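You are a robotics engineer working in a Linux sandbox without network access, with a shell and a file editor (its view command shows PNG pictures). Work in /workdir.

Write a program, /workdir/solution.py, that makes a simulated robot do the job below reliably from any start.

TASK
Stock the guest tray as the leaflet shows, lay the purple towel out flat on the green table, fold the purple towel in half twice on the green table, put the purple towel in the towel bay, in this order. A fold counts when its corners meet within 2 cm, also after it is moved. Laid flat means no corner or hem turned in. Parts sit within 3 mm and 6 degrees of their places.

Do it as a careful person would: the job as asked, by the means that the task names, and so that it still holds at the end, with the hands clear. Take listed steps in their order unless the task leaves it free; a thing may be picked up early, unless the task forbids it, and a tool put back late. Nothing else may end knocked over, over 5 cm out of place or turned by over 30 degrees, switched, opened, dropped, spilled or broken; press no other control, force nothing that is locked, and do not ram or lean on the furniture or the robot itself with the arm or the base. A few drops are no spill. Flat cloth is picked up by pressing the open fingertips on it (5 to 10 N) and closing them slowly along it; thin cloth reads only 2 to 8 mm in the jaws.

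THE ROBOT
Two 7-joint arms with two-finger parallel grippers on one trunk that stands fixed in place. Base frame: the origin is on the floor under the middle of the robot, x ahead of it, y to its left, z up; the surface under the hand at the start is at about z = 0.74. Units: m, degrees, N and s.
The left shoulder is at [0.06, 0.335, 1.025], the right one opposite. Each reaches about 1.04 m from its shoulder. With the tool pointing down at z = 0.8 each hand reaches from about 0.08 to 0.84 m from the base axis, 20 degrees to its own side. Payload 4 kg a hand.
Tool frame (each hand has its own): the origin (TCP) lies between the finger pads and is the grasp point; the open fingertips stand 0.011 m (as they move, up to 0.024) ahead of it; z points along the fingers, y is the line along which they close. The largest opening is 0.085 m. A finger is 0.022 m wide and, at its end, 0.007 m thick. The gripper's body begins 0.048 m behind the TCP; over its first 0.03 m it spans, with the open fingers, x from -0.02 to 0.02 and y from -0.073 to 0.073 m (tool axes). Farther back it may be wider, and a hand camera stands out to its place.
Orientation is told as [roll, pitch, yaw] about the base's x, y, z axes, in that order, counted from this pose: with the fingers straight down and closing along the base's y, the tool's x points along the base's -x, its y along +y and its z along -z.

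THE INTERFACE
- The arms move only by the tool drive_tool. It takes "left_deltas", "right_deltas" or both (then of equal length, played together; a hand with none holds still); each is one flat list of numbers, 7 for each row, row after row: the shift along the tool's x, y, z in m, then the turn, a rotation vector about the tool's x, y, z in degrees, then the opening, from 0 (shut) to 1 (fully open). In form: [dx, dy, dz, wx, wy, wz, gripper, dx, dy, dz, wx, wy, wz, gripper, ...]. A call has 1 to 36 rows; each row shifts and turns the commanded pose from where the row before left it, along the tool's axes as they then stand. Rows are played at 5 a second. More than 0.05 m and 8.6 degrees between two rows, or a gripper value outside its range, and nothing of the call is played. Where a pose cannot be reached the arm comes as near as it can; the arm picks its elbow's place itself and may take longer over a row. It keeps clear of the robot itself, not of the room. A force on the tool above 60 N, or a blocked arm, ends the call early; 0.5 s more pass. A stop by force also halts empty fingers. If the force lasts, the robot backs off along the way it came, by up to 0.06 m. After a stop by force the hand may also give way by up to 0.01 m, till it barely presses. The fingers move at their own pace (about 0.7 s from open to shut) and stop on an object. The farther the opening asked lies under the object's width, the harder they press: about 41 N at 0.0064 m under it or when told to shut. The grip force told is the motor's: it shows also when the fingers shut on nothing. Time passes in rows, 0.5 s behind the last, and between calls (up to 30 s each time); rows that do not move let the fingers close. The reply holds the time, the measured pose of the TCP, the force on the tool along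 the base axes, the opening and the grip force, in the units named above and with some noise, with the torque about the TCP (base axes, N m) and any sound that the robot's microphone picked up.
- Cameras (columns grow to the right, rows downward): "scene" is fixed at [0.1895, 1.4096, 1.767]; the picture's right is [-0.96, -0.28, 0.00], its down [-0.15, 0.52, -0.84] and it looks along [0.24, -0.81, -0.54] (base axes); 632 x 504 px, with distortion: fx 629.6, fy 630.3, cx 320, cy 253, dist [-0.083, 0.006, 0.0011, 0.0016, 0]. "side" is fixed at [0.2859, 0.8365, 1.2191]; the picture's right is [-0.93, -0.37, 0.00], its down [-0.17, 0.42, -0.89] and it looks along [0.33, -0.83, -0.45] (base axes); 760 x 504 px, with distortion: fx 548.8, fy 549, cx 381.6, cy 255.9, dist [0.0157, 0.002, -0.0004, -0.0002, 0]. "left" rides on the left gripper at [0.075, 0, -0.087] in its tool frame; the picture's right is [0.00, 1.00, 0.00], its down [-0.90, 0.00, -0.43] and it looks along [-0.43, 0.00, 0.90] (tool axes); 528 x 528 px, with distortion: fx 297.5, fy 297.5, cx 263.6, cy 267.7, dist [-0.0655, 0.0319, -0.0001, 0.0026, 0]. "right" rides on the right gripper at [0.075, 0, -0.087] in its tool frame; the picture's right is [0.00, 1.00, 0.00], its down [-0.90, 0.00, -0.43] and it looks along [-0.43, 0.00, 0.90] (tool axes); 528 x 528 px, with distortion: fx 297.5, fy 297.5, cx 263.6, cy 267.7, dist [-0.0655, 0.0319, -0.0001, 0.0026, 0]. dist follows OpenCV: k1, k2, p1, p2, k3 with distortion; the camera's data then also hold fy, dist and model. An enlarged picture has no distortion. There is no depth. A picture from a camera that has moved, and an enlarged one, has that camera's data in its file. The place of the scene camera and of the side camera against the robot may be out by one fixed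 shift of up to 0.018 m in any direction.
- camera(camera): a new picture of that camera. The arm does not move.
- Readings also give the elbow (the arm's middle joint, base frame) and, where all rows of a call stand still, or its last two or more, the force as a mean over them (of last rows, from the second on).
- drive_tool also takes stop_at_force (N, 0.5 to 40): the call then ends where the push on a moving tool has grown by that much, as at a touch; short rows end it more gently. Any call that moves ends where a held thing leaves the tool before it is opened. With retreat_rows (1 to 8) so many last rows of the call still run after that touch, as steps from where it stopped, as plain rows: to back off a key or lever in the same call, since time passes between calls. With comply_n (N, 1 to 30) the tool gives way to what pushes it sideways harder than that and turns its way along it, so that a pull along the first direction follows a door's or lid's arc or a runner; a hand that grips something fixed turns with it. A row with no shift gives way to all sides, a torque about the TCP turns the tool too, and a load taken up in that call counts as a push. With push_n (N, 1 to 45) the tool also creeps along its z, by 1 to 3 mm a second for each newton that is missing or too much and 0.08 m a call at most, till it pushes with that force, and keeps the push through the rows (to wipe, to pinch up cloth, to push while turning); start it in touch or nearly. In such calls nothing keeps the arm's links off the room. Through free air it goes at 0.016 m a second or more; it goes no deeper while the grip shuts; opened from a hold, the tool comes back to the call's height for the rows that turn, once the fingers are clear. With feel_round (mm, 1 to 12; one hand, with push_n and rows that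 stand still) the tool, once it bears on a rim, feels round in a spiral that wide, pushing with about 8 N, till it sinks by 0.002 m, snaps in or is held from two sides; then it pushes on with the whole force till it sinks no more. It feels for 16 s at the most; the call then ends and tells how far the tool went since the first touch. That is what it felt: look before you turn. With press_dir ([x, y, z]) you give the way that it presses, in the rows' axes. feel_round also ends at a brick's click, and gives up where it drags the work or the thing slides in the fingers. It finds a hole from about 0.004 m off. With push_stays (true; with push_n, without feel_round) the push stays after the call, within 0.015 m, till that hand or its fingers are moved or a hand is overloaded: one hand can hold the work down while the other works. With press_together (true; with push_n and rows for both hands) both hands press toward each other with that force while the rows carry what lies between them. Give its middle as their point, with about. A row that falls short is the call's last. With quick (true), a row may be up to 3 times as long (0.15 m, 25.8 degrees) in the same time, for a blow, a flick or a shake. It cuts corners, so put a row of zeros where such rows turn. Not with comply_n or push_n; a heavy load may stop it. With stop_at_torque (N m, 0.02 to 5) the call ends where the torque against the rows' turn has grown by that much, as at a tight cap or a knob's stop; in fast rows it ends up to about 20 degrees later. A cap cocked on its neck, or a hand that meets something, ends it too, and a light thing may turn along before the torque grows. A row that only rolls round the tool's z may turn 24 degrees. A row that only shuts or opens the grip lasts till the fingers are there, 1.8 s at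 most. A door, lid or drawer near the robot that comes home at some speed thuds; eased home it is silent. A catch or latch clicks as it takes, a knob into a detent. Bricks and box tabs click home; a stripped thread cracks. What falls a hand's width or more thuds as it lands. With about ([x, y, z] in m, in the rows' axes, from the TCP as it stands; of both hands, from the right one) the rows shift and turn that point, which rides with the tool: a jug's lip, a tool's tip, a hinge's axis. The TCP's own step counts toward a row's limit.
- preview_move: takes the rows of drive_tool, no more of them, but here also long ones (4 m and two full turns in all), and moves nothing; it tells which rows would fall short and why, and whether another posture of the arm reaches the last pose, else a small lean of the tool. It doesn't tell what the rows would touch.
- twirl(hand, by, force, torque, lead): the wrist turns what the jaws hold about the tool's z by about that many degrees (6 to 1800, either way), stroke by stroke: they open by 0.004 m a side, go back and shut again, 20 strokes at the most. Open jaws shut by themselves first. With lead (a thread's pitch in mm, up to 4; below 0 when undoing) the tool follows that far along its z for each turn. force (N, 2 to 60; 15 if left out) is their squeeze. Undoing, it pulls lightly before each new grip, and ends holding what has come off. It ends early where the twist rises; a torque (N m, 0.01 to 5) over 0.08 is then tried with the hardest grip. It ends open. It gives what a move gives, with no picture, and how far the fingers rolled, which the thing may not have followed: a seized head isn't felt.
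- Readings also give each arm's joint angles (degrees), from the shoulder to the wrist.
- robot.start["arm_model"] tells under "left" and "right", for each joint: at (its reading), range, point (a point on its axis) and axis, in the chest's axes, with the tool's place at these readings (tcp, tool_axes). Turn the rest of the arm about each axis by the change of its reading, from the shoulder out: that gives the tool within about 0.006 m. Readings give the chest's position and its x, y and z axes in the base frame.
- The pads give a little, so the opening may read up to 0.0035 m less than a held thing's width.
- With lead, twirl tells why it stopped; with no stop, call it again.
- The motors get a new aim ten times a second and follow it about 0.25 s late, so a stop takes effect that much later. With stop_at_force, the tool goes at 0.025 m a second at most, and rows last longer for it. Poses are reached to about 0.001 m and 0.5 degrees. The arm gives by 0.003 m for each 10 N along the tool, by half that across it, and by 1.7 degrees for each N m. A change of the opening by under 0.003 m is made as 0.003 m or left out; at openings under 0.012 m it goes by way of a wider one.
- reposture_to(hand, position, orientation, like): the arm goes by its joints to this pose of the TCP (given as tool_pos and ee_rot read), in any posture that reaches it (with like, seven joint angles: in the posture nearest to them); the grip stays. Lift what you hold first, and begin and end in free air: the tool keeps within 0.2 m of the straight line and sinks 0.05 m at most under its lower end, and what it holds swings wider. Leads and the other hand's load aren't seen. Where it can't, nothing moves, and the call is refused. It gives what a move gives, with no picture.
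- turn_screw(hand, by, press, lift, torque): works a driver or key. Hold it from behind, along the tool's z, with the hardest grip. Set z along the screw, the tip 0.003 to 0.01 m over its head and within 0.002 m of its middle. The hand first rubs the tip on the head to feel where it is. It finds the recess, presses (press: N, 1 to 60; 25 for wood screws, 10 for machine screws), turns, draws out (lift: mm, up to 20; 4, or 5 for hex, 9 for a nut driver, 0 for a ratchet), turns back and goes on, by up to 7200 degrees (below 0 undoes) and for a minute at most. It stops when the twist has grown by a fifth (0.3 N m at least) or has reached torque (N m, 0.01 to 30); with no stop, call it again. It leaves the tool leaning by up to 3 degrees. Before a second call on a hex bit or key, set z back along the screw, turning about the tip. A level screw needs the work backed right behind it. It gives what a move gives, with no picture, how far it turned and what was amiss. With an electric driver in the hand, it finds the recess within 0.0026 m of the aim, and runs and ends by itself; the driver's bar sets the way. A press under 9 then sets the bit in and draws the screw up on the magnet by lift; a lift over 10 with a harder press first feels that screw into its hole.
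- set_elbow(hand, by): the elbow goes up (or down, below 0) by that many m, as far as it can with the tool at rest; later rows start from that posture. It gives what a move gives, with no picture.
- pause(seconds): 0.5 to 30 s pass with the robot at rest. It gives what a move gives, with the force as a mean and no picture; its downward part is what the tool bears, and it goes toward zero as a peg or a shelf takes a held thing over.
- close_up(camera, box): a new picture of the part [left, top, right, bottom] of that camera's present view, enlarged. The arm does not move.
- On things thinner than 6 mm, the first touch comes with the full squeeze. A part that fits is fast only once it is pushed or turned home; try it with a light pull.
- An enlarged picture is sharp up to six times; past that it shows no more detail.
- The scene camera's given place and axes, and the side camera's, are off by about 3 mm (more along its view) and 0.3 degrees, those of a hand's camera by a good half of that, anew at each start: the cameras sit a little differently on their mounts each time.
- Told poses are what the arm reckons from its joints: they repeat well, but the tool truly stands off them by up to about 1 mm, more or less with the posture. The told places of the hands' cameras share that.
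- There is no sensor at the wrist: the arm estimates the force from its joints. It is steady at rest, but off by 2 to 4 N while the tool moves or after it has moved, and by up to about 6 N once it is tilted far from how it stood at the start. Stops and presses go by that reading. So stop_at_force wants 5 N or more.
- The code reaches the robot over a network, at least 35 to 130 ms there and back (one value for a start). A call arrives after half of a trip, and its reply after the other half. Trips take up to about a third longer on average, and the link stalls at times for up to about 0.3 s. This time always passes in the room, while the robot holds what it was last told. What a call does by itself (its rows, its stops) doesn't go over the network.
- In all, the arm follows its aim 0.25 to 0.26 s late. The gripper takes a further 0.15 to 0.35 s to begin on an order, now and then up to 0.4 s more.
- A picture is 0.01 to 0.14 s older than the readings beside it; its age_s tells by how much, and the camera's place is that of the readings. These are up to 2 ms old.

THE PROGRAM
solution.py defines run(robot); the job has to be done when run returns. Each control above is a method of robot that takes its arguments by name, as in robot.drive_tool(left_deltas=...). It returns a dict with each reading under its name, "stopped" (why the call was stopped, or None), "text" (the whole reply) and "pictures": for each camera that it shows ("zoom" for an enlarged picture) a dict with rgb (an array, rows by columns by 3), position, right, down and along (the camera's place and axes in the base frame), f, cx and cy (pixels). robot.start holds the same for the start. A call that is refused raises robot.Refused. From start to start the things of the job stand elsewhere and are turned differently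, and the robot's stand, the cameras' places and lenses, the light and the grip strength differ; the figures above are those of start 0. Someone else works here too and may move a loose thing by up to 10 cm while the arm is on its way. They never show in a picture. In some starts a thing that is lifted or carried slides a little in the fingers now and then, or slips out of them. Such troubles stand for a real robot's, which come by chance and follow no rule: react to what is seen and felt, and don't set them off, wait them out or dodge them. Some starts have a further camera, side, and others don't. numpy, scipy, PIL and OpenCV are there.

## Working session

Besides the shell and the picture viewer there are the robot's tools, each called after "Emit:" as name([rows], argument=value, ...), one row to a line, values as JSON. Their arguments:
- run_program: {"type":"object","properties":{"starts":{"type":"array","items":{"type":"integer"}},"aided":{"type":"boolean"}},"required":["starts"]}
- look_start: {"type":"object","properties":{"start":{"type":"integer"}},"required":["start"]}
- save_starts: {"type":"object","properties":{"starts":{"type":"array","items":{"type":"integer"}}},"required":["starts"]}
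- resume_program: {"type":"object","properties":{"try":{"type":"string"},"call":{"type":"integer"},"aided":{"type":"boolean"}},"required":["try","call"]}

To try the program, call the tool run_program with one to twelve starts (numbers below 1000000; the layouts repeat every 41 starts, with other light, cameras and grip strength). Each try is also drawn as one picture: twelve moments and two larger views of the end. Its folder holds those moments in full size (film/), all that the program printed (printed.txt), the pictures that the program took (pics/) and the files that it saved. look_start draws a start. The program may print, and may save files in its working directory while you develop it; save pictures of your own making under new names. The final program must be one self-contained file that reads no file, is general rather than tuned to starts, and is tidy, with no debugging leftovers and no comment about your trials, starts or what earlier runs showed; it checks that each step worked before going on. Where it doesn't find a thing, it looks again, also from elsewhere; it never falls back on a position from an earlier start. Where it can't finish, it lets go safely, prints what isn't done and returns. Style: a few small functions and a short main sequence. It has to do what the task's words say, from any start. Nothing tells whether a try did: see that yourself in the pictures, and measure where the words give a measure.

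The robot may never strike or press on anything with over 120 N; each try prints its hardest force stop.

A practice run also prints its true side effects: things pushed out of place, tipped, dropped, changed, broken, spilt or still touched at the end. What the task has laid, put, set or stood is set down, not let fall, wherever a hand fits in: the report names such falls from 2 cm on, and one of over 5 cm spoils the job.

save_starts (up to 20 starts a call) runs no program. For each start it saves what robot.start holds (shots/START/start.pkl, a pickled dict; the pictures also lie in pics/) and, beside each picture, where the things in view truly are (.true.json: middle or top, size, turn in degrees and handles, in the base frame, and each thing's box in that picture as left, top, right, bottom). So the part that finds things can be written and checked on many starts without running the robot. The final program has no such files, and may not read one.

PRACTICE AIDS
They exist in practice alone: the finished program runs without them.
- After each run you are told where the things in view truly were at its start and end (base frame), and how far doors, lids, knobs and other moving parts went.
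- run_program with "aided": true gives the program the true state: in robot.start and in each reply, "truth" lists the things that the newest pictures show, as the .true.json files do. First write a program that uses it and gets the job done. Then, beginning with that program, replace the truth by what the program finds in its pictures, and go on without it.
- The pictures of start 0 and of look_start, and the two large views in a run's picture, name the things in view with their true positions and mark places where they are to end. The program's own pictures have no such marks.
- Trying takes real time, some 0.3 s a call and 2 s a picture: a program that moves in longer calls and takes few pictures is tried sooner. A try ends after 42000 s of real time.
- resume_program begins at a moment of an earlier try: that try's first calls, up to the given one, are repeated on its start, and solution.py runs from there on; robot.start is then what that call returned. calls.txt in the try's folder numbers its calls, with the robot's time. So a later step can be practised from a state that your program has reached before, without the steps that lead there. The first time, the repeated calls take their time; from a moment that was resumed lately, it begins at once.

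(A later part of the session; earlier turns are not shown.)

```bash
cd /workdir && cat src/f_planning.py src/g_parts.py
```

```text
# ---------------------------------------------------------------- planning

BACK_OFF = 0.065
PICK_ROOM, PUT_ROOM = 0.016, 0.009  # how much wider than a part the jaws open
LEANS = sorted(range(-165, 181, 15), key=abs)


@lru_cache(maxsize=None)
def hand_points(millimetres):
    """Points all over the gripper's surface at this opening."""
    points = []
    for low, high in hand_blocks(millimetres / 1000):
        spacing = 0.007 if high[2] > -0.02 else 0.014
        grid = np.array(list(itertools.product(*(np.linspace(a, b, 2 + int((b - a) / spacing)) for a, b in zip(low, high)))))
        points.append(grid[(np.isclose(grid, low) | np.isclose(grid, high)).any(1)])
    return np.vstack(points)


def backed(tool, by=BACK_OFF):
    return tool @ pose(-Z * by)


def at_least(tool, height):
    return moved(tool, Z * max(0, height - tool[2, 3]))


class Obstacles:
    """Everything known to be in a hand's way, as boxes and upright cylinders."""

    def __init__(self, scene, but=None, towel=False):
        self.blocks = [(pose((0, 0, -0.5)), np.array([0.17, 0.6, 0.4]), 0)]  # the robot's own stand
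        for thing in [scene.tray, scene.board, scene.leaflet, *scene.holders, *scene.parts]:
            if thing.frame is not None and thing is not but:
                for block in thing.shape.blocks or thing.shape.solids:
                    half = np.ptp(block, axis=0) / 2
                    self.add(thing.frame @ pose(block.min(0) + half), half, 0 if thing.shape.symmetry else half[0])
        if towel and scene.towel.any():
            middle, size, yaw = cv2.minAreaRect(np.float32(GRID[scene.towel][:, :2]))
            self.add(pose((*middle, TABLE), turn(Z, yaw)), np.array([size[0] / 2, size[1] / 2, 0.04]), 0.02)

    def add(self, frame, half, corner):
        self.blocks.append((inverse(frame), half, corner))

    def gaps(self, points):
        """How near the points come to the table and to each block."""
        middle = (points.min(0) + points.max(0)) / 2
        radius = distance(points.max(0), middle)
        gaps = [points[:, 2].min() - TABLE]
        for into, half, corner in self.blocks:
            if np.linalg.norm(np.maximum(abs(place(into, middle)) - half, 0)) < radius + 0.03:
                x, y, z = (abs(place(into, points)) - half + (corner, corner, 0)).T
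                side = np.hypot(np.maximum(x, 0), np.maximum(y, 0)) - corner
                gaps.append(np.hypot(np.maximum(side, 0), np.maximum(z, 0)).min())
        return np.array(gaps)


def travel(scene, hand, goal, opening=None):
    """Queue a move to a pose, no higher than it takes to pass over everything."""
    obstacles = Obstacles(scene, but=hand.load, towel=True)
    points = hand_points(round(1000 * max(hand.opening, opening or 0)))
    if hand.load:
        points = np.vstack([points, place(hand.held, hand.load.shape.points[::3])])
    for height in np.arange(min(hand.aim[2, 3], goal[2, 3]), 1.16, 0.015):
        up, over = at_least(hand.aim, height), at_least(goal, height)
        way = [up] + hand.path(up, hand.yaw, over, 0.025)[0]
        if all(0.255 < hand.posture(tool)[1] and obstacles.gaps(place(tool, points)).min() > 0.018 for tool in way):
            break
    for corner in (up, over, goal):
        if not np.allclose(corner, hand.aim, atol=1e-5):
            hand.go(within_reach(hand, corner), opening, 0.025 if hand.load else 0.045).step(hand.aim)
    return hand


def within_reach(hand, tool):
    """The pose, drawn in toward the shoulder if the arm is too short for it."""
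    while hand.posture(tool)[1] > 0.73:
        tool = moved(tool, 0.003 * unit(flat(hand.shoulder - backed(tool, WRIST_TO_TOOL)[:3, 3])))
    return tool


@dataclass
class Plan:
    """A way to move a part: the tool's pose in the part's frame, and the part's pose at the end."""
    cost: float
    hand: Hand
    grip: np.ndarray
    width: float
    goal: np.ndarray


def grips(part, lean):
    """(tool pose in the part's frame, width) for each direction in which the jaws can close on it."""
    sine, cosine, middle = abs(np.sin(np.radians(lean))), np.cos(np.radians(lean)), part.shape.middle
    tips = middle + (Z * (part.pinch + 8 * sine) / 1000 - middle) * cosine
    for angle in range(0, 360, 90 if part.shape.symmetry else 15):
        width = part.width / 1000 if part.width else part.shape.size[1 - angle // 90 % 2]
        past_axis = (min(width, 0.056) - 0.015) / 4 * sine ** 2
        yield backed(pose(tips, turn(Z, angle) @ turn(Y, lean) @ DOWN), tip_ahead(width) - past_axis), width


class Planner:
    """Chooses how to take hold of one part, so that the hand is clear both there and at the goal."""

    def __init__(self, scene, part):
        self.scene, self.part, self.costs = scene, part, {}
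        self.obstacles = Obstacles(scene, but=part)

    def cost(self, hand, tool, width, room):
        key = hand, width, room, (np.round(tool, 3) + 0.0).tobytes()
        if key not in self.costs:
            self.costs[key] = np.inf
            if tool[2, 2] < -0.2 and hand.reaches(tool) and hand.reaches(backed(tool)):
                opened = hand_points(round(1000 * min(width + room, JAWS)))
                points = [place(backed(tool, by), opened) for by in (0, 0.03, BACK_OFF)]
                gaps = self.obstacles.gaps(np.vstack(points + [place(tool, hand_points(round(1000 * width)))]))
                if gaps.min() > 0.0008:
                    _, span, _, _, winding = hand.posture(tool)
                    self.costs[key] = (2 * np.square(np.maximum(1 - gaps / 0.015, 0)).sum()
                                       + max(abs(winding) - 160, 0) / 40 + max(span - 0.69, 0) * 10)
        return self.costs[key]

    def viewing(self, tool, goal):
        """What it costs if the camera at this pose has a poor view of the seat and the tray."""
        camera, hole = place(tool, CAMERA_MOUNT) + Z * self.part.depth, goal[:3, 3] + Z * self.part.depth
        hidden = self.obstacles.gaps(np.linspace(camera, hole, 30)[:-6]).min() < 0.003
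        return 2.5 * hidden + angle_between(flat(tool[:3, 0]), flat(self.scene.tray.middle - hole)) / 90

    def plans(self, hand, start, goals, seating=False):
        """The possible plans to take the part from a pose to one of the goals, best first."""
        found = []
        for lean in LEANS:
            if found and min(plan.cost for plan in found) < abs(lean) / 15 + 1.5:
                break
            for grip, width in grips(self.part, lean):
                pick = start @ grip
                if abs(pick[2, 1]) > 0.4 or np.isinf(self.cost(hand, pick, width, PICK_ROOM)):
                    continue
                yaw = hand.unwound(pick)
                cost = (self.cost(hand, pick, width, PICK_ROOM) + abs(lean) / 20 + abs(yaw - hand.yaw) / 500
                        + 2 * abs(pick[2, 1]) + max(angle_between(pick[:3, 2], -Z) - 45, 0) / 20)
                for goal in goals:
                    put = goal @ grip
                    total = cost + self.cost(hand, put, width, PUT_ROOM)
                    if np.isfinite(total):
                        total += abs(hand.unwound(put) - yaw) / 400 + (self.viewing(put, goal) if seating else 0)
                        found.append(Plan(total, hand, grip, width, goal))
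        return sorted(found, key=lambda plan: plan.cost)

    def to_seat(self, start):
        """The best plan for the right hand to take the part from this pose to its seat, if any."""
        seat, shape = self.scene.seat(self.part), self.part.shape
        goals = [seat @ pose(rotation=turn(Z, spin)) for spin in range(0, 360, 360 if shape.label else shape.symmetry or 15)]
        return next(iter(self.plans(self.scene.arms.right, start, goals, seating=True)), None)

    def to_relay(self):
        """The best plan to stand the part where the right hand can take it on from, if any."""
        for spot in relay_spots(self.scene, self.part):
            goals = [pose(spot, turn(Z, yaw)) for yaw in range(0, 360, 15)]
            for hand in self.scene.arms.hands:
                plans = self.plans(hand, self.part.frame, goals)
                distinct = list({id(plan.goal): plan for plan in plans[::-1]}.values())
                distinct = sorted(distinct, key=lambda plan: plan.cost)[:12 if self.part.shape.symmetry else 1]
                pairs = [(plan, self.to_seat(plan.goal)) for plan in distinct]
                if any(onward for _, onward in pairs):
                    return min(pairs, key=lambda pair: pair[0].cost + (pair[1].cost if pair[1] else np.inf))[0]
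        return None

    def to_turn_over(self):
        """A plan that lays an awkward part down on its side, turned so that it can be stood up."""
        for spot in relay_spots(self.scene, self.part):
            goals = [resting(self.part.shape, turn(Z, yaw) @ tip, spot, TABLE) for yaw in range(0, 360, 30) for tip in TIPPED[:2]]
            upright = [pose(spot, turn(Z, yaw)) for yaw in range(0, 360, 30)]
            goals = [goal for goal in goals if any(self.plans(hand, goal, upright) for hand in self.scene.arms.hands)]
            for hand in self.scene.arms.hands:
                for plan in self.plans(hand, self.part.frame, goals):
                    return plan
        return None


def relay_spots(scene, part):
    """Bare spots of the table that both hands reach, the roomiest first."""
    bare = scene.bare.copy()
    for other in scene.parts:
        if other.frame is not None:
            near = np.linalg.norm(flat(GRID - other.middle), axis=-1) < 0.04
            bare = bare | near & scene.table & ~scene.towel if other is part and part.frame[2, 3] < TABLE + 0.003 else bare & ~near
    room = ndimage.distance_transform_edt(ndimage.binary_closing(bare, iterations=2)) * CELL
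    worth = np.minimum(room, 0.07) + 0.2 * np.minimum(ndimage.distance_transform_edt(scene.table) * CELL, 0.12)
    worth -= 0.04 * abs(GRID[..., 1] - (scene.tray.middle[1] + 0.42)) + 0.1 * np.maximum(GRID[..., 0] - 0.5, 0)
    for hand in scene.arms.hands:
        away = np.linalg.norm(flat(GRID - hand.shoulder), axis=-1)
        worth -= np.maximum(away - 0.66, 0) + np.maximum(0.33 - away, 0)
    worth[room < 0.035] = -1
    for _ in range(3):
        spot = GRID[np.unravel_index(worth.argmax(), worth.shape)]
        if worth.max() > -1:
            yield spot
        worth[np.linalg.norm(GRID - spot, axis=-1) < 0.06] = -1

# ---------------------------------------------------------------- stocking the tray

NUDGES = np.array([(0, 0, 0), (0, 0, 0), (1, 0, 0), (-1, 0, 0), (0, 1, 0), (0, -1, 0)]) * 0.0009


def tidied(part, frame):
    """A fitted pose made exact where the part plainly stands level. A round part keeps its spin, or is given one."""
    rotation = frame[:3, :3]
    if not part.shape.symmetry and lies(frame):
        rotation = turn(Z, heading(rotation[:, 2])) @ turn(Y, tilt_of(frame))
    elif not part.shape.symmetry:
        rotation = turn(swing(part.frame[:3, 2], rotation[:, 2])) @ part.frame[:3, :3]
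    if tilt_of(frame) < 3:
        rotation = turn(swing(rotation[:, 2], Z)) @ rotation
    return pose(place(frame, part.shape.middle), rotation) @ pose(-part.shape.middle)


def close_look(scene, hand, part):
    """Fit the part from near by. One that rests on the table or board is fitted as just that."""
    view, shape = scene.look(hand), part.shape.bare()
    score, frame = match(shape, [part.frame], [view], 0.012, LOOSE, scene.others(part))
    note('close', part.name, round(score, 2), show(frame))  #dev
    floor = TABLE + (BOARD.size[2] if scene.board.covers(place(frame, shape.middle)) else 0)
    rolls = [frame[:3, :3] @ turn(Z, roll) for roll in ((0, 90) if shape.symmetry and lies(frame) else (0,))]
    levels = [resting(shape, levelled(roll), place(frame, shape.middle), floor) for roll in rolls]
    level_score, level = match(shape, levels, [view], 0.008, (5, 5, 0.1, 0.1, 0.1, 10))
    note('  level', round(level_score, 2), show(level), truly(scene, part, level))  #dev
    if level_score > score - 0.06:
        score, frame = level_score, level
    keep(view, part.name + '_close', [(part.shape, frame)])  #dev
    if score < 0.5:
        raise Trouble(f'the {part.name} is no longer where it was')
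    part.frame = tidied(part, frame)
    return view


def find_label(scene, hand, part):
    """Look at a standing bottle from one side after another, until its label has been seen."""
    for _ in range(4):
        planner = Planner(scene, part)
        tools = [part.frame @ grip for grip, width in grips(part, 0) if np.isfinite(planner.cost(hand, part.frame @ grip, width, PICK_ROOM))]
        if not tools:
            return
        tool = min(tools, key=lambda tool: abs(angle_between(tool[:3, 0], -part.frame[:3, 1]) - 35))
        travel(scene, hand, backed(tool), part.shape.size[0] + PICK_ROOM).arrive()
        view = close_look(scene, hand, part)
        part.frame = by_label(part.shape, part.frame, view)
        note('label', show(part.frame), truly(scene, part, part.frame))  #dev
        if angle_between(flat(view.position - part.middle), -part.frame[:3, 1]) < 80:
            return


def squeeze(hand, part, width):
    """Close on a part no harder than it takes: a toothbrush box would be crushed by jaws that shut."""
    hand.grip(width - (0.0045 if part.shape is BOX else 0.0028))
    if hand.reading('grip_force') < 9:
        hand.grip(hand.opening - 0.0032)
    if abs(hand.reading('width') - width) > 0.004 or not hand.holds():
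        raise Trouble(f'the fingers missed the {part.name}')


def pick(scene, part, plan, replan):
    """Hover over the part, look again, take hold of it and queue the lift."""
    hand = plan.hand
    for _ in range(3):
        hover = backed(part.frame @ plan.grip)
        travel(scene, hand, hover, min(plan.width + PICK_ROOM, JAWS)).arrive()
        close_look(scene, hand, part)
        if not np.isfinite(Planner(scene, part).cost(hand, part.frame @ plan.grip, plan.width, PICK_ROOM)):
            plan = replan()
        if plan is None or plan.hand is not hand:
            raise Trouble(f'the {part.name} lies otherwise than it seemed')
        error = inverse(hover) @ backed(part.frame @ plan.grip)
        if np.linalg.norm(error[:3, 3]) < 0.03 and np.linalg.norm(rotvec(error[:3, :3])) < 25:
            break
    grasp = part.frame @ plan.grip
    hand.go(backed(grasp, BACK_OFF - 0.015), min(plan.width + PICK_ROOM, JAWS), 0.015).play()
    if hand.go(grasp, stride=0.005).play(stop_at_force=10):
        raise Trouble(f'the fingers met something over the {part.name}')
    squeeze(hand.go(grasp), part, plan.width)
    note('grip', part.name, plan.width, hand.reading('width'), hand.reading('grip_force'), rel(hand.measured(), grasp, grasp[:3, :3]), hand.reading('joint angles'))  #dev
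    error = inverse(hand.aim) @ grasp  # the jaws make up for the rest of the arm's error
    hand.load, hand.held = part, pose(error[:3, 3] * (1, 0, 1), turn(Y, rotvec(error[:3, :3])[1])) @ inverse(plan.grip)
    part.seated = False
    DEV['fresh'] = True  #dev
    hand.shift(0.024 * (part.frame[:3, 2] if tilt_of(part.frame) < 20 else Z), stride=0.012)
    return plan


def look_in_hand(hand, view):
    """Find how the held part sits in the jaws: at the height where it was, unless it has clearly slid."""
    tool, shape = hand.aim, hand.load.shape.bare()
    axes, expected = tool[:3, :3], tool @ hand.held
    score, frame = match(shape, [expected], [view], 0.002, (2, 0.6, 0.05, 0.4, 0.4, 0.3), axes=axes)
    slid = [moved(tool @ pose(rotation=turn(Y, angle)) @ hand.held, -Z * drop)
            for angle in range(-15, 16, 3) for drop in np.arange(0, 0.013, 0.002)]
    slid_score, slid_frame = match(shape, slid, [view], 0.003, (2, 0.6, 2, 0.5, 3, 0.5), axes=axes)
    note('in hand', hand.load.name, round(score, 2), rel(frame, expected, axes), '| slid', round(slid_score, 2), rel(slid_frame, expected, axes))  #dev
    note('   exp', truly(None, hand.load, expected), 'fit', truly(None, hand.load, frame)[9:27], 'slid', truly(None, hand.load, slid_frame)[9:27])  #dev
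    if slid_score > score + 0.08 + 0.008 * angle_between(slid_frame[:3, 2], frame[:3, 2]):
        note('SLID')  #dev
        score, frame = slid_score, slid_frame
    if score > 0.35:
        hand.held = inverse(tool) @ frame
    hand.load.frame = tool @ hand.held


def lower(hand, goal, force=7):
    """Go down until the held part bears on something; tells how far above the goal it ended."""
    hand.go(moved(goal, -0.008 * Z), stride=0.002).play(stop_at_force=force)
    return hand.aim[2, 3] - goal[2, 3]


def release(hand):
    """Open the jaws a little and queue the way back."""
    hand.load.frame = hand.aim @ hand.held
    hand.load = None
    hand.grip(hand.reading('width') + PUT_ROOM)
    hand.go(backed(hand.aim), stride=0.022)


def set_down(scene, hand, goal):
    """Carry the held part to a pose on the table and leave it there."""
    part = hand.load
    travel(scene, hand, moved(goal @ inverse(hand.held), 0.022 * Z)).play()
    view = scene.look(hand)
    keep(view, part.name + '_relay', [(part.shape, hand.aim @ hand.held)])  #dev
    look_in_hand(hand, view)
    tool = goal @ inverse(hand.held)
    hand.go(moved(tool, 0.008 * Z), stride=0.007).play()
    above = lower(hand, tool)
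    note('set down', round(above * 1000, 1), hand.reading('force'))  #dev
    if above > 0.01:
        raise Trouble(f'something is in the way of the {part.name}')
    release(hand)
    part.frame = goal


def put_aside(scene, hand):
    """Set the held part down on a free spot of the table, upright if the grip allows it."""
    part, grip = hand.load, inverse(hand.held)
    planner = Planner(scene, part)
    for tip, spot in itertools.product([np.eye(3), levelled((hand.aim @ hand.held)[:3, :3])], relay_spots(scene, part)):
        goals = [resting(part.shape, turn(Z, yaw) @ tip, spot, TABLE) for yaw in range(0, 360, 15)]
        costs = [planner.cost(hand, goal @ grip, hand.reading('width'), PUT_ROOM) + abs(hand.unwound(goal @ grip) - hand.yaw) / 400
                 for goal in goals]
        if np.isfinite(min(costs)):
            return set_down(scene, hand.shift(0.025 * Z, stride=0.012), goals[np.argmin(costs)])


def sight_tray(scene, view, spot, enough=SURE):
    """Fit the tray anew, so that a spot on its top (mm) is just where this view shows it."""
    rest = view.without(part for part in scene.parts if part.seated or part is scene.arms.right.load)
    score, frame = match(TRAY, [scene.tray.frame], [rest], 0.01, (5, 5, 0.5, 0.1, 0.1, 2))
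    note('tray', round(score, 2), show(frame), 'moved', mm(10 * (frame - scene.tray.frame)[:2, 3]))  #dev
    if score < enough:
        raise Trouble('the tray is no longer where it was')
    spot = np.array([*spot, TRAY_TOP]) / 1000
    seen = view.on_level(view.project(place(frame, spot)), TABLE + spot[2])
    scene.tray.frame = pose(seen, turn(Z, heading(frame[:3, 0]))) @ pose(-spot)


def sight_seat(scene, hand):
    """Fit the held part and the tray in one picture, so that they share the camera's errors."""
    view = scene.look(hand)
    look_in_hand(hand, view)
    keep(view, hand.load.name + '_seat', [(hand.load.shape, hand.load.frame), (TRAY, scene.tray.frame)])  #dev
    sight_tray(scene, view, hand.load.seat[:2])


def seat(scene, hand, spin):
    """Lower the held part into its seat in small steps; where it catches on the rim, look and try again."""
    part = hand.load

    def over(height, nudge=(0, 0, 0)):
        foot = moved(scene.seat(part) @ spin, Z * (part.depth + height) + flat(hand.aim[:3, :3] @ nudge))
        return foot @ inverse(hand.held)

    travel(scene, hand, over(0.018)).arrive()
    sight_seat(scene, hand)
    for nudge in NUDGES:
        hand.go(over(0.008), stride=0.006).play()
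        sight_seat(scene, hand)
        for height in (0.005, 0.003):
            hand.go(over(height, nudge)).play()
            note('   step', rel(hand.aim @ hand.held, over(height, nudge) @ hand.held, hand.aim[:3, :3]))  #dev
        if fault(part): lower(hand.go(over(0.0015, np.array([0.003, 0, 0]) * DEV['rng'].choice((1, -1)))), over(-part.depth), 9); return release(hand)  #dev
        home = over(-part.depth, nudge)
        above = lower(hand.go(over(0.0015, nudge)), home)
        note('lowered', part.name, round(above * 1000, 1), rel(hand.aim @ hand.held, home @ hand.held, hand.aim[:3, :3]), hand.reading('force'), hand.reading('joint angles'))  #dev
        if 0.0015 < above < 0.7 * part.depth:
            above = lower(hand, home, 11)
            note('  again', round(above * 1000, 1))  #dev
        if above < 0.45 * part.depth:
            return release(hand)
        if above > 0.7 * part.depth:
            hand.held = inverse(hand.aim) @ moved(hand.aim @ hand.held, Z * (part.depth - above))
        hand.shift(Z * max(0.004, part.depth - above), stride=0.004)
    raise Trouble(f'the {part.name} would not go into its seat')


def check_seated(scene, hand, part):
    """Look from two places whether the part is in its seat, and not perched on the rim or cocked."""
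    views, sideways = [scene.look(hand)], hand.aim[:3, 1]
    toward_shoulder = np.sign(sideways @ (hand.shoulder - hand.aim[:3, 3]))
    travel(scene, hand, within_reach(hand, moved(hand.aim, 0.07 * toward_shoulder * sideways + 0.04 * Z))).play()
    views.append(scene.look(hand))
    home = pose(scene.seat(part)[:3, 3], levelled(part.frame[:3, :3]))
    deep = part.depth > 0.01
    shape, cocked = part.shape.bare(above=part.depth * deep), 1 if deep else 4
    guesses = [moved(home, Z * part.depth * share) for share in ((0, 1) if deep else (0, 0.5, 1))]
    score, frame = match(shape, guesses, views, 0.005, (3, 3, 2, cocked, cocked, 3))
    off = place(frame, shape.middle) - place(home, shape.middle)
    one = match(shape, guesses, views[:1], 0.005, (3, 3, 2, cocked, cocked, 3))[1]  #dev
    note('check', part.name, round(score, 2), mm(off * 10), round(tilt_of(frame), 1), 'one view', mm((place(one, shape.middle) - place(home, shape.middle)) * 10), round(tilt_of(one), 1), truly(scene, part, frame))  #dev
    for k, view in enumerate(views): keep(view, part.name + '_check%d' % k, [(part.shape, home)])  #dev
    part.seated = score > LIKELY and tilt_of(frame) < 4.5 and np.linalg.norm(flat(off)) < 0.004 and off[2] < 0.4 * part.depth
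    part.frame = home if part.seated else frame
    if not part.seated:
        raise Trouble(f'the {part.name} does not sit in its place')


def park(scene, hand):
    travel(scene, hand, scene.lookout(hand, LOOKOUTS[-1][hand.side < 0]), JAWS).arrive()


def stock(scene, part):
    """Bring one part to its seat: by way of the relay spot, unless the right hand can take it as it stands."""
    left, right = scene.arms.hands
    scene.update(part, [scene.look(left)])
    for _ in range(4):
        for thing in (scene.tray, part):
            if thing.lost:
                raise Trouble(f'the {thing.name} is not to be seen')
        part.frame = tidied(part, part.frame)
        planner = Planner(scene, part)
        plan = planner.to_seat(part.frame) if tilt_of(part.frame) < 1 and part.frame[1, 3] < 0.12 else None
        if plan:
            break
        plan = planner.to_relay() or planner.to_turn_over()
        if plan is None:
            raise Trouble(f'neither hand can get at the {part.name}')
        note('relay', part.name, plan.hand.name, round(plan.cost, 2), show(plan.goal), 'grip', show(plan.grip))  #dev
        if plan.hand is left and min(plan.goal[1, 3], part.frame[1, 3]) - right.aim[1, 3] < 0.33:
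            park(scene, right)
        plan = pick(scene, part, plan, lambda: Planner(scene, part).to_relay())
        set_down(scene, plan.hand, plan.goal)
        if plan.hand is left:
            park(scene, left)
    else:
        raise Trouble(f'the {part.name} could not be stood up')
    if part.shape.label:
        find_label(scene, right, part)
        plan = Planner(scene, part).to_seat(part.frame) or plan
    note('seat', part.name, round(plan.cost, 2), 'grip', show(plan.grip))  #dev
    plan = pick(scene, part, plan, lambda: Planner(scene, part).to_seat(part.frame))
    seat(scene, right, pose(rotation=scene.seat(part)[:3, :3].T @ plan.goal[:3, :3]))
    right.play()
    check_seated(scene, right, part)
```

```bash
cd /workdir && cat src/h_towel.py src/y_dev.py src/y_var.py src/z_main.py
```

```text
# ---------------------------------------------------------------- the towel

SIDE, LAYER = 0.317, 0.006
BITE = 0.05  # how far the jaws are open when they come down on an edge
OUTSIDE = 0.004  # how far outside an edge the outer finger comes down
FLAPS, SKEWS = (0.048, 0.047), (0.015, 0.004)  # left, right: how far the hem unrolls, and is led to the right
PACKET = Shape([prism(175, 100, 0, 0, 120)], [], None, 180)  # the folded towel, hanging from the jaws


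@dataclass
class Outline:
    """The towel from above. Its corners run far left, near left, near right, far right."""
    corners: np.ndarray
    area: float
    rim: np.ndarray

    @property
    def middle(self):
        return self.corners.mean(0)

    @property
    def lengths(self):
        return np.linalg.norm(self.corners - np.roll(self.corners, -1, axis=0), axis=1)

    def ends(self, side):
        return self.corners[side % 4], self.corners[(side + 1) % 4]

    def outward(self, side):
        first, last = self.ends(side)
        return np.cross(unit(last - first), Z)

    def edge(self, point, outward):
        """How far out the towel reaches on a finger's breadth, along the line through a point."""
        near = self.rim[abs((self.rim - point) @ np.cross(Z, outward)) < 0.011]
        return point + outward * ((near - point) @ outward).max()

    def shown_in(self, view, height):
        """Whether the towel still ends here, as far as the view tells."""
        inward = 0.012 * unit(self.middle - self.rim)
        inside, outside = self.rim + Z * height + inward, self.rim + Z * height - inward
        purple = view.coloured(TOWEL_COLOUR)
        agree = (sample(purple, view.project(inside)) - sample(purple, view.project(outside)))[view.sees(inside) & view.sees(outside)]
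        note('shown', len(agree), round(float(agree.mean()), 2))  #dev
        return agree.sum() >= 0.6 * len(agree)

    def measures(self, depth, width, tolerance):
        """Whether it is a full rectangle of this size."""
        diagonals = np.linalg.norm(self.corners[:2] - self.corners[2:], axis=1)
        return (abs(self.lengths - (depth, width, depth, width)).max() < tolerance and np.ptp(diagonals) < 2 * tolerance
                and abs(self.area - depth * width) < tolerance * (depth + width))


LEFT, NEAR, RIGHT, FAR = range(4)


@dataclass
class Pinch:
    """One hand's hold on an edge of the towel: the outer finger comes down beside it, the inner one on it."""
    hand: Hand
    edge: np.ndarray
    outward: np.ndarray
    sense: int  # on which side the hand's camera is
    width: float
    layers: int = 1

    def tool(self, tips, outward=None, tilt=0):
        """The pose with the shut fingertips at this point."""
        outward = self.outward if outward is None else outward
        return backed(tool_pose(tips, heading(outward) + 90 * self.sense, np.cross(Z, outward) * tilt), tip_ahead(0))

    @property
    def flap(self):
        """How much of the towel comes into the jaws."""
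        return self.width - OUTSIDE

    def closing(self, width):
        """The pose at this opening with the inner finger on its spot and the outer one low over the table."""
        tilt = np.radians(5 * self.layers)
        tilt = min(tilt, 0.003 * self.layers / max(width, 0.001))
        inner = self.edge - self.outward * self.flap + Z * (0.0035 * self.layers)
        middle = inner + (self.outward * np.cos(tilt) - Z * np.sin(tilt)) * width / 2
        return backed(self.tool(middle, tilt=np.degrees(tilt)), tip_ahead(width) - tip_ahead(0))

    @property
    def start(self):
        return self.closing(self.width)


def sharpened(corner, neighbours, rim):
    """Where the two edges meet that run from a rounded corner toward its neighbours."""
    normals, offsets = [], []
    for neighbour in neighbours:
        along = unit(neighbour - corner)
        ahead, aside = (rim - corner) @ along, (rim - corner) @ (-along[1], along[0])
        near = rim[(0.008 < ahead) & (ahead < 0.045) & (abs(aside) < 0.007)]
        if len(near) < 10:
            return corner
        normals.append(np.linalg.svd(near - near.mean(0))[2][1])
        offsets.append(normals[-1] @ near.mean(0))
    meeting = np.linalg.lstsq(normals, offsets, rcond=None)[0]
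    return meeting if distance(meeting, corner) < 0.008 else corner


def trace(scene, views, height):
    """The outline, in these views, of the towel with its edges at this height."""
    steps = np.arange(-0.3, 0.3, 0.001)
    points = GRID[scene.towel].mean(0) + steps[:, None, None] * X + steps[:, None] * Y + height * Z
    patch = largest(overhead(views, [view.coloured(TOWEL_COLOUR) for view in views], points) > 0.6)
    if patch.sum() < 5000:
        raise Trouble('the towel is not to be seen')
    patch = ndimage.binary_fill_holes(patch)
    rim = points[ndimage.binary_dilation(patch) & ~patch][:, :2]
    hull = cv2.approxPolyDP(cv2.convexHull(np.float32(rim)), 0.001, True)[:, 0]
    rough = np.array(max(itertools.combinations(hull, 4), key=lambda four: cv2.contourArea(np.array(four))), float)
    rough = np.roll(rough, -rough.sum(1).argmax(), axis=0)
    corners = [sharpened(rough[i], rough[[i - 1, i - 3]], rim) for i in range(4)]
    return Outline(np.insert(corners, 2, TABLE, axis=1), patch.sum() * 1e-6, np.insert(rim, 2, TABLE, axis=1))


def look_at_towel(scene, layers):
    """Look down on the towel with both cameras."""
    for _ in range(2):
        if not scene.towel.any():
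            raise Trouble('the towel is not to be seen')
        middle = GRID[scene.towel].mean(0)
        for hand in scene.arms.hands:
            over = tool_pose(flat(middle) + (0, 0.145 * hand.side, 1.06), 90 * hand.side)
            travel(scene, hand, within_reach(hand, over), JAWS)
        scene.arms.play()
        views = [scene.look(hand) for hand in scene.arms.hands]
        scene.map_table(views)
        if scene.towel.any() and distance(GRID[scene.towel].mean(0), middle) < 0.06:
            break
    outline = trace(scene, views, LAYER * layers)
    tnote('look', outline, views)  #dev
    return outline


def together(goals, stride=0.02):
    """Queue straight moves that the hands begin and end together."""
    rows = max(len(hand.path(hand.aim, hand.yaw, goal, stride)[0]) for hand, goal in goals.items())
    for hand, goal in goals.items():
        hand.go(goal, rows=rows)


def take(scene, pinches, outline=None):
    """Press the open fingertips down, and draw the outer finger in while the inner one holds still."""
    for pinch in pinches:
        travel(scene, pinch.hand, backed(pinch.start, 0.06), pinch.width)
    scene.arms.play()
    for pinch in pinches:
        pinch.hand.arrive()
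    if outline and not outline.shown_in(scene.look(pinch.hand), LAYER * pinch.layers):
        raise Trouble('the towel is no longer where it was')
    together({pinch.hand: moved(pinch.start, 0.002 * Z) for pinch in pinches})
    scene.arms.play()
    for pinch in pinches:
        widths = pinch.width * np.clip(np.arange(13, -4, -1) / 11, 0, 1)
        offset = pinch.hand.aim @ inverse(pinch.start)
        for leading, width in zip(widths[1:], widths):
            pinch.hand.step(offset @ pinch.closing((leading + width) / 2), width)
    scene.arms.play(push_n=7)
    tnote('pinched', [(p.hand.name, p.hand.reading('width'), p.hand.reading('force'), np.round(p.hand.aim[:3, 3], 4), round((p.edge - place(p.hand.aim, 0.024 * Z)) @ p.outward, 4), p.hand.reading('joint angles')) for p in pinches])  #dev
    if any(pinch.hand.reading('width') < min(0.0026 * pinch.layers, 0.008) for pinch in pinches):
        raise Trouble('the fingers missed the towel')


def let_go(scene, hands, *strokes):
    """Open the jaws in strokes, each a shift of the hands and an opening, and rise."""
    for hand in hands:
        for shift, width in strokes:
            start, opening = hand.aim, max(hand.opening, hand.reading('width'))
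            for part in (1 / 4, 2 / 4, 3 / 4, 1, 1):
                hand.step(moved(start, shift * part), opening + (width - opening) * part)
        hand.shift(0.03 * Z, stride=0.01).shift(0.05 * Z, stride=0.025)
    scene.arms.play()
    tnote('let go')  #dev


def unroll(scene, hands, onward):
    """Let go of an edge that has been turned over: it is curled up in the jaws, and has to unroll onward."""
    let_go(scene, hands, (-0.018 * onward, 0.043), (0.045 * onward + 0.004 * Z, 0.06))


def hem_pinches(scene, outline, side, insets, width):
    """Both hands' holds on the near or far hem, so far from its left and right end."""
    ends = sorted(outline.ends(side), key=lambda corner: -corner[1])
    along, outward = unit(ends[0] - ends[1]), outline.outward(side)
    return [Pinch(hand, outline.edge(end - along * inset * hand.side, outward), outward, hand.side * int(np.sign(outward[0])), width)
            for hand, end, inset in zip(scene.arms.hands, ends, insets)]


def flat_spot(scene):
    """The pose of the square of table where the spread towel has most room and both hands reach it."""
    free = scene.table
    for thing in (scene.tray, scene.board, scene.leaflet):
        free = free & ~np.asarray(thing.covers(GRID))
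    room = np.minimum(ndimage.distance_transform_edt(free) * CELL, 0.035)
    room += 0.1 * np.minimum(ndimage.distance_transform_edt(~scene.tray.covers(GRID)) * CELL, 0.1)
    middles, best = GRID[::2, ::2].reshape(-1, 3), (-np.inf, None)
    square = np.array([turn(Z, yaw) @ (0.5, at, 0) for yaw in range(0, 360, 90) for at in np.arange(-0.5, 0.5, 0.1)]) * SIDE
    for yaw in range(-20, 21, 5):
        cells = (middles[:, None] + square @ turn(Z, yaw).T - GRID[0, 0])[..., 1::-1] / CELL
        worth = sample(np.float32(room), cells).min(1) - 1e-4 * abs(yaw) - 0.02 * middles[:, 0]
        for hand in scene.arms.hands:
            far, near = (np.linalg.norm(flat(middles + turn(Z, yaw) @ (ahead, 0.13 * hand.side, 0) - hand.shoulder), axis=1)
                         for ahead in (0.14, -0.12))
            worth -= np.maximum(far - 0.7, 0) + np.maximum(0.29 - near, 0)
        best = max(best, (worth.max(), pose(middles[worth.argmax()], turn(Z, yaw))), key=lambda entry: entry[0])
    note('flat spot', round(best[0], 4), show(best[1]))  #dev
    return best[1]


def draw_out(scene, outline, lift):
    """Take the near hem with both hands and draw the towel out over the table, if need be after lifting it clear."""
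    spot, insets = flat_spot(scene), (0.02, 0.02) if lift else (0.06, 0.016)
    pinches = hem_pinches(scene, outline, NEAR, insets, BITE if lift else 0.047)
    take(scene, pinches)
    span = min(distance(pinches[0].edge, pinches[1].edge) + 0.01, SIDE - sum(insets) - 0.004)
    hanging = SIDE - BITE

    def carry(back, height, stride):
        tips = [(SIDE / 2 - back, (insets[1] - insets[0] + span * hand.side) / 2, height) for hand in scene.arms.hands]
        together({pinch.hand: within_reach(pinch.hand, pinch.tool(place(spot, tip), -spot[:3, 0], 90 * max(height - 0.03, 0)))
                  for pinch, tip in zip(pinches, tips)}, stride)

    together({pinch.hand: moved(pinch.hand.aim, 0.02 * Z) for pinch in pinches}, 0.01)
    if lift:
        carry(SIDE / 2 - place(inverse(spot), outline.middle)[0], hanging + 0.03, 0.025)
        carry(-0.015, hanging + 0.03, 0.025)
        carry(-0.015, hanging + 0.01, 0.025)
        carry(hanging - 0.025, 0.03, 0.02)
    carry(hanging, 0.03, 0.012)
    carry(hanging, 0.015, 0.012)
    scene.arms.play()
    tnote('laid')  #dev
    let_go(scene, scene.arms.hands, (0 * Z, 0.05))


def lay_flat(scene):
    """Draw the towel out till it lies flat, and tell its outline."""
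    for attempt in range(5):
        outline = look_at_towel(scene, 1)
        if outline.measures(SIDE, SIDE, 0.018):
            return outline
        draw_out(scene, outline, lift=attempt > 0)
    raise Trouble('the towel does not lie flat')


def turn_over(scene, pinches, targets, height):
    """Carry the pinched edge in an arc, till the fingertips stand over the targets at this height."""
    starts = [place(pinch.hand.aim, tip_ahead(0) * Z) for pinch in pinches]
    for angle in np.linspace(0, np.pi, 17)[1:]:
        part, rise = (1 - np.cos(angle)) / 2, Z * (0.105 * np.sin(angle) + height)
        together({pinch.hand: pinch.tool(start + ((target - start) * part + rise) * angle / np.pi)
                  for pinch, start, target in zip(pinches, starts, targets)}, 0.04)
    scene.arms.play()
    tnote('turned')  #dev


def fold_toward(scene):
    """The first fold, once the towel lies flat: both hands lay the far hem on the near one.

    The upper layer goes a little to the right, since it gains on the lower one in the second fold.
    """
    outline = lay_flat(scene)
    pinches = hem_pinches(scene, outline, FAR, (0.016, 0.016), BITE)
    take(scene, pinches, outline)
    onward = outline.outward(NEAR)
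    right = np.cross(Z, onward)
    targets = [corner - onward * flap + right * (0.016 * hand.side + skew)
               for hand, corner, flap, skew in zip(scene.arms.hands, outline.ends(NEAR), FLAPS, SKEWS)]
    turn_over(scene, pinches, targets, 0.022)
    unroll(scene, scene.arms.hands, onward)


def ease(obstacles, pinch, tools):
    """How well a hand gets to these poses: clear of everything, and well within its reach."""
    if not all(pinch.hand.reaches(tool) for tool in tools):
        return -np.inf
    points = hand_points(round(1000 * pinch.width))
    gap = min(min(obstacles.gaps(place(tool, points))[1:], default=1) for tool in tools)
    _, spans, _, _, windings = zip(*map(pinch.hand.posture, tools))
    return min(gap, 0.02) - 0.1 * max(max(spans) - 0.66, 0) - 1e-4 * max(np.abs(windings).max() - 120, 0)


def step_aside(scene, hand):
    park(scene, next(other for other in scene.arms.hands if other is not hand))


def fold_across(scene):
    """The second fold: one hand lays the left end on the right one, so that the near corners meet."""
    outline = look_at_towel(scene, 2)
    if not outline.measures(SIDE / 2, SIDE, 0.03):
        raise Trouble('the towel is not folded in half')
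    left, right = outline.ends(NEAR)
    outward = unit(left - right)
    edge = outline.edge(np.mean(outline.ends(LEFT), axis=0), outward)
    target = edge - outward * ((2 * edge - left - right) @ outward - 0.045)
    options = [Pinch(hand, edge, outward, sense, BITE, 2) for hand in scene.arms.hands for sense in (1, -1)]
    obstacles = Obstacles(scene)
    pinch = max(options, key=lambda option: ease(obstacles, option, [option.start, option.tool(target + 0.03 * Z)]))
    step_aside(scene, pinch.hand)
    take(scene, [pinch], outline)
    turn_over(scene, [pinch], [target], 0.034)
    unroll(scene, [pinch.hand], -outward)


def laying(pinch, outline, tips, outward, lean=0 * Z):
    """The poses in which the hanging part of the folded towel is laid down, till the fingertips are over a point."""
    hanging = (pinch.edge - outline.edge(pinch.edge, -pinch.outward)) @ pinch.outward - pinch.flap
    way = [(-hanging, hanging + 0.05), (-hanging, hanging + 0.02), (-0.03, 0.045), (0, 0.02)]
    yaw, lean = heading(outward) + 90 * pinch.sense, 10 * np.cross(Z, outward) + lean
    return [backed(tool_pose(tips + outward * ahead + Z * height, yaw, lean), tip_ahead(0)) for ahead, height in way]


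def plan_stowing(scene, outline):
    """The best hold on the folded towel's open end, the way it then points in the bay, and the poses that lay it there."""
    hand, obstacles = scene.arms.right, Obstacles(scene)
    outward = unit(np.mean(outline.ends(RIGHT), axis=0) - np.mean(outline.ends(LEFT), axis=0))
    edge = outline.edge(outline.middle + 0.01 * outline.outward(NEAR), outward)
    inward = np.cross(Z, unit(flat(hand.shoulder - scene.bay[:3, 3])))
    options = []
    for sense, quarter, lean in itertools.product((1, -1), range(4), (0, 8, 16, 24)):
        pinch = Pinch(hand, edge, outward, sense, 0.078, 4)
        tips = (edge - outward * (pinch.flap - 0.008) - outline.middle) @ turn(Z, heading(outward))
        laid = scene.bay @ pose(rotation=turn(Z, 90 * quarter))
        way = laying(pinch, outline, place(laid, tips), laid[:3, 0], lean * inward)
        turning = abs(hand.unwound(way[0]) - hand.unwound(pinch.start))
        options.append((ease(obstacles, pinch, [pinch.start, *way]) - 2e-5 * turning - 2e-4 * lean, pinch, laid[:3, 0], way))
    note('stow options', [round(o[0], 4) for o in options])  #dev
    return max(options, key=lambda option: option[0])[1:]


def look_into_bay(scene):
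    """Look down on the bay, find the tray again, and return the view."""
    hand, middle = scene.arms.right, scene.bay[:3, 3]
    outward = unit(flat(middle - hand.shoulder))
    travel(scene, hand, within_reach(hand, tool_pose(middle + 0.28 * Z, heading(outward))), JAWS).arrive()
    view = scene.look(hand)
    sight_tray(scene, view, BAY, 0.3)
    return view


def stow(scene):
    """Take the folded towel by its open end, which keeps the layers together, and lay it into the bay spine first."""
    hand = scene.arms.right
    look_into_bay(scene)
    outline = look_at_towel(scene, 4)
    if not outline.measures(SIDE / 2, SIDE / 2, 0.035):
        raise Trouble('the towel is not folded in half twice')
    pinch, onward, way = plan_stowing(scene, outline)
    step_aside(scene, hand)
    take(scene, [pinch], outline)
    for tool in laying(pinch, outline, pinch.edge - pinch.outward * pinch.flap, pinch.outward)[::-1]:
        hand.go(tool, stride=0.018)
    hand.play()
    tnote('lifted')  #dev
    hand.load, hand.held, scene.towel = Thing('towel', PACKET), np.eye(4), np.zeros_like(scene.towel)
    travel(scene, hand, way[0]).play()
    tnote('over')  #dev
    for tool in way[1:]:
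        hand.go(tool, stride=0.015)
    hand.play()
    tnote('in')  #dev
    hand.load = None
    let_go(scene, [hand], (0.025 * onward + 0.005 * Z, 0.06))
    note('bay', show(scene.bay), 'outward', np.round(onward, 2))  #dev


def check_stowed(scene):
    """Look whether the towel lies within the bay's walls."""
    view = look_into_bay(scene)
    scene.map_table([view])
    outline = trace(scene, [view], 0.02)
    tnote('stowed', outline, [view])  #dev
    note('in bay', mm(place(inverse(scene.bay), outline.rim).min(0)), mm(place(inverse(scene.bay), outline.rim).max(0)))  #dev
    if abs(place(inverse(scene.bay), outline.rim)).max() > 0.104:
        raise Trouble('the towel does not lie within the bay')
import time, pickle, traceback  #dev
DEV = {'n': 0, 't0': time.time(), 'scene': None, 'last': {}}  #dev
def show(T):  #dev
    return '%s yaw %.1f tilt %.1f' % (np.round(T[:3, 3] * 1000, 1), heading(T[:3, 0]), angle_between(T[:3, 2], Z))  #dev
def note(*a):  #dev
    s = DEV['scene']  #dev
    if s: print('[%d %.0f %.0f]' % (DEV['n'], s.arms.latest['clock'], time.time() - DEV['t0']), *a, file=open('log.txt', 'a'), flush=True)  #dev
def watch(scene):  #dev
    DEV['rng'] = np.random.default_rng(int(abs(sum(scene.arms.latest['left_tool_pos'])) * 1e4)); DEV['scene'] = scene; call = scene.arms.call  #dev
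    def spy(control, **k):  #dev
        DEV['n'] += 1; r = call(control, **k)  #dev
        if control == 'camera': DEV['shot'] = r['pictures'][k['camera']]  #dev
        for t in r.get('truth') or []:  #dev
            if 'centre' in t:  #dev
                old = DEV['last'].setdefault(t['name'], []); held = [h.load.name for h in scene.arms.hands if h.load]  #dev
                if old and min(distance(o, t['centre']) for o in old) > 0.01 and not held and DEV['n'] > 3 and 'towel' not in t['name']: note('TRUTH moved', t['name'], t['centre'], t.get('yaw'), t.get('tilt'))  #dev
                old.append(t['centre'])  #dev
        DEV['truth'] = r.get('truth') or DEV.get('truth'); DEV['all'] = (DEV.get('all', []) + [(DEV['n'], r.get('truth'))] * (control == 'camera'))[-6:]  #dev
        return r  #dev
    scene.arms.call = spy  #dev
def truly(scene, part, frame):  #dev
    m = place(frame, part.shape.middle); ts = [t for t in DEV.get('truth') or [] if 'centre' in t and 'size' in t and abs(t['size'][0] - part.shape.size[0]) < 0.0016 and abs(t['size'][2] - part.shape.size[2]) < 0.002]  #dev
    if not ts: return ''  #dev
    t = min(ts, key=lambda t: distance(m, t['centre'])); return 'TRUE err %s yaw %s tilt %s z %s' % (np.round((m - t['centre']) * 1000, 1), t['yaw'], t['tilt'], t['centre'][2])  #dev
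def keep(view, name, items):  #dev
    s = DEV['scene']  #dev
    pickle.dump(dict(truth=DEV.get('truth'), widths={h.name: h.reading('width') for h in s.arms.hands}, rgb=np.uint8(np.clip(view.rgb * 200, 0, 255)), position=view.position, matrix=view.matrix, free=np.packbits(view.free), items=[([k for k, v in globals().items() if v is a][0], b) for a, b in items], held={h.name: h.held for h in s.arms.hands}, tools={h.name: h.measured() for h in s.arms.hands}), open('v%03d_%s.pkl' % (DEV['n'], name.replace(' ', '')), 'wb'))  #dev
def rel(F, E, axes):  #dev
    return '%s r%s' % (np.round((F[:3, 3] - E[:3, 3]) @ axes * 1000, 1), np.round(rotvec(F[:3, :3] @ E[:3, :3].T) @ axes, 1))  #dev
def dump(scene):  #dev
    pickle.dump(dict(all=DEV.get('all'), latest={k: v for k, v in scene.arms.latest.items() if k != 'pictures'}, things=[(t.name, t.frame, t.lost, getattr(t, 'seated', None)) for t in [scene.tray, scene.board, scene.leaflet, *scene.parts]], holders=[t.frame for t in scene.holders], maps=[np.packbits(m > 0) for m in (scene.table, scene.bare, scene.towel)], mounts={h.name: m for h, m in scene.mounts.items()}, balances={h.name: m for h, m in scene.balances.items()}), open('s%03d.pkl' % DEV['n'], 'wb'))  #dev
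def tnote(tag, what=None, views=None):  #dev
    s = DEV['scene']  #dev
    if not s: return  #dev
    if DEV['film'] and not views and (DEV['film'] is True or tag in DEV['film']):  #dev
        p = s.arms.robot.start['pictures']; cam = 'side' if 'side' in p else 'scene'; p = p[cam]  #dev
        low = min(s.arms.hands, key=lambda h: h.aim[2, 3]).aim[:3, 3]; c = np.array([p['right'], p['down'], p['along']]) @ (low - (0, 0, 0.04) - p['position'])  #dev
        u, v, h = p['f'] * c[0] / c[2] + p['cx'], p['f'] * c[1] / c[2] + p['cy'], p['f'] * 0.15 / c[2]; H, W = p['rgb'].shape[:2]  #dev
        with suppress(Trouble): cv2.imwrite('t%03d_%s.jpg' % (DEV['n'], tag.replace(' ', '')), cv2.resize(s.arms.call('close_up', camera=cam, box=[int(max(0, u - 1.3 * h)), int(max(0, v - h)), int(min(W, u + 1.3 * h)), int(min(H, v + h))])['pictures']['zoom']['rgb'][..., 2::-1], (416, 320), interpolation=cv2.INTER_AREA))  #dev
    t = [t for t in DEV.get('truth') or [] if t['name'] == 'purple towel' and 'own_corners' in t]  #dev
    note('TOWEL', tag, *([np.int32(np.round(what.corners[:, :2] * 1000)).tolist(), np.int32(what.lengths * 1000), round(what.area, 4)] if views else [what or '']))  #dev
    if t: note('   true', np.int32(np.round(np.array(t[0]['own_corners']) * 1000)).tolist(), t[0]['lies_open'], t[0]['top_z'])  #dev
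    if views: pickle.dump(dict(true=t and t[0]['own_corners'], towel=GRID[s.towel].mean(0), views=[(np.uint8(np.clip(v.rgb * 200, 0, 255)), v.position, v.matrix, np.packbits(v.free)) for v in views]), open('w%03d.pkl' % DEV['n'], 'wb'))  #dev
    if views:  #dev
        c = what.middle; g = c + np.arange(0.2, -0.2, -0.001)[:, None, None] * X + np.arange(0.2, -0.2, -0.001)[:, None] * Y + 0.01 * Z  #dev
        im = np.uint8(np.clip(overhead(views, [v.rgb * v.free[..., None] for v in views], g[..., None, :].repeat(1, 2)[:, :, 0]) if 0 else sum(sample(v.rgb * v.free[..., None], v.project(g)) for v in views) / np.maximum(sum(v.sees(g) * 1.0 for v in views), 1)[..., None], 0, 1) * 255).copy()  #dev
        px = lambda q: (int(200 - (q[1] - c[1]) * 1000), int(200 - (q[0] - c[0]) * 1000))  #dev
        for q in what.corners: cv2.circle(im, px(q), 3, (255, 255, 0), 1)  #dev
        for q in (t[0]['own_corners'] if t else []): cv2.circle(im, px(q), 2, (255, 0, 0), -1)  #dev
        cv2.imwrite('t%03d_%s.jpg' % (DEV['n'], tag), im[..., ::-1])  #dev
def fault(part):  #dev
    if part.shape in (DISH, LID) and DEV['rng'].random() < DEV['faults'] and not DEV.get(part.name): DEV[part.name] = 1; note('INJECT fault', part.name); return True  #dev
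def inject(arms, options):  #dev
    for hand in arms.hands:  #dev
        if DEV.get('fresh') and isinstance(hand.load, Part) and hand.rows:  #dev
            DEV['fresh'] = False; k = int(DEV['rng'].integers(5, 15)); n = DEV.setdefault('slips ' + hand.load.name, [0])  #dev
            if DEV['rng'].random() < DEV['slips'] and len(hand.rows) > k + 1 and n[0] < 2:  #dev
                n[0] += 1; rows = hand.rows[:k] + [r[:6] + [min(1, r[6] + 0.15)] for r in hand.rows[k:k + 2]]; hand.opening = rows[-1][6] * JAWS  #dev
                arms.call('drive_tool', **{hand.name + '_deltas': [float(v) for r in rows for v in r]}); hand.resume()  #dev
                note('INJECT slip', hand.load.name, 'row', k, show(hand.aim @ hand.held)); raise Trouble('injected slip')  #dev
def dev_step(scene, step):  #dev
    try: persist(scene, *step[1:], attempts=5)  #dev
    except Trouble:  #dev
        note('GAVE UP', step[0])  #dev
        with suppress(Trouble): [free_hand(scene, h) for h in scene.arms.hands]; scene.survey(scene.tour())  #dev
def mm(a): return np.int32(np.round(np.array(a) * 1000)).tolist()  #dev
DEV.update(only=None, film=(), slips=0, faults=0, goon=False)  #dev

# ---------------------------------------------------------------- the job

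def free_hand(scene, hand):
    """Set down whatever the hand holds, and draw the open jaws back."""
    hand.resume()
    if hand.holds() and isinstance(hand.load, Part):
        with suppress(Trouble):
            put_aside(scene, hand)
            hand.play()
    if hand.holds():
        hand.shift(Z * (TABLE - hand.aim[2, 3]), stride=0.004).play(stop_at_force=6)
    if hand.load:
        hand.load.frame, hand.load.lost, hand.load = None, True, None
    if hand.aim[2, 3] < 1:
        hand.grip(max(hand.reading('width') + PUT_ROOM, 0.025))
        hand.go(within_reach(hand, backed(hand.aim, 0.05)), stride=0.02).play()


def persist(scene, step, *arguments, attempts=4):
    """Do a step; after trouble, free the hands, look at everything afresh and try again."""
    for attempt in range(attempts):
        try:
            if attempt:
                for hand in scene.arms.hands:
                    free_hand(scene, hand)
                scene.survey(scene.tour())
                dump(scene)  #dev
            return step(scene, *arguments)
        except (Trouble, ValueError) as trouble:
            note('Trouble:', repr(trouble) if isinstance(trouble, Trouble) else traceback.format_exc())  #dev
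            print(f'Trouble: {trouble}')
    raise Trouble('too many attempts')


def clear_hands(scene):
    for hand in scene.arms.hands:
        with suppress(Trouble):
            free_hand(scene, hand)
            park(scene, hand)


def run(robot):
    scene = Scene(Arms(robot))
    watch(scene)  #dev
    steps = [(f'seat the {part.name}', stock, part) for part in scene.parts]
    steps += [('lay the towel flat and fold it', fold_toward), ('fold the towel again', fold_across),
              ('put the towel in the bay', stow), ('see the towel lie in the bay', check_stowed)]
    if DEV['only']: steps = [step for step in steps if any(word in step[0] for word in DEV['only'])]  #dev
    try:
        scene.settle_in()
        dump(scene)  #dev
        while steps:
            if DEV['goon']: dev_step(scene, steps.pop(0)); continue  #dev
            persist(scene, *steps[0][1:], attempts=8 if steps[0][1] is stock else 3)
            steps.pop(0)
    except Trouble as trouble:
        print(f'Stopped ({trouble}). Not done: ' + '; '.join(step[0] for step in steps))
    clear_hands(scene)
    note('end')  #dev
```

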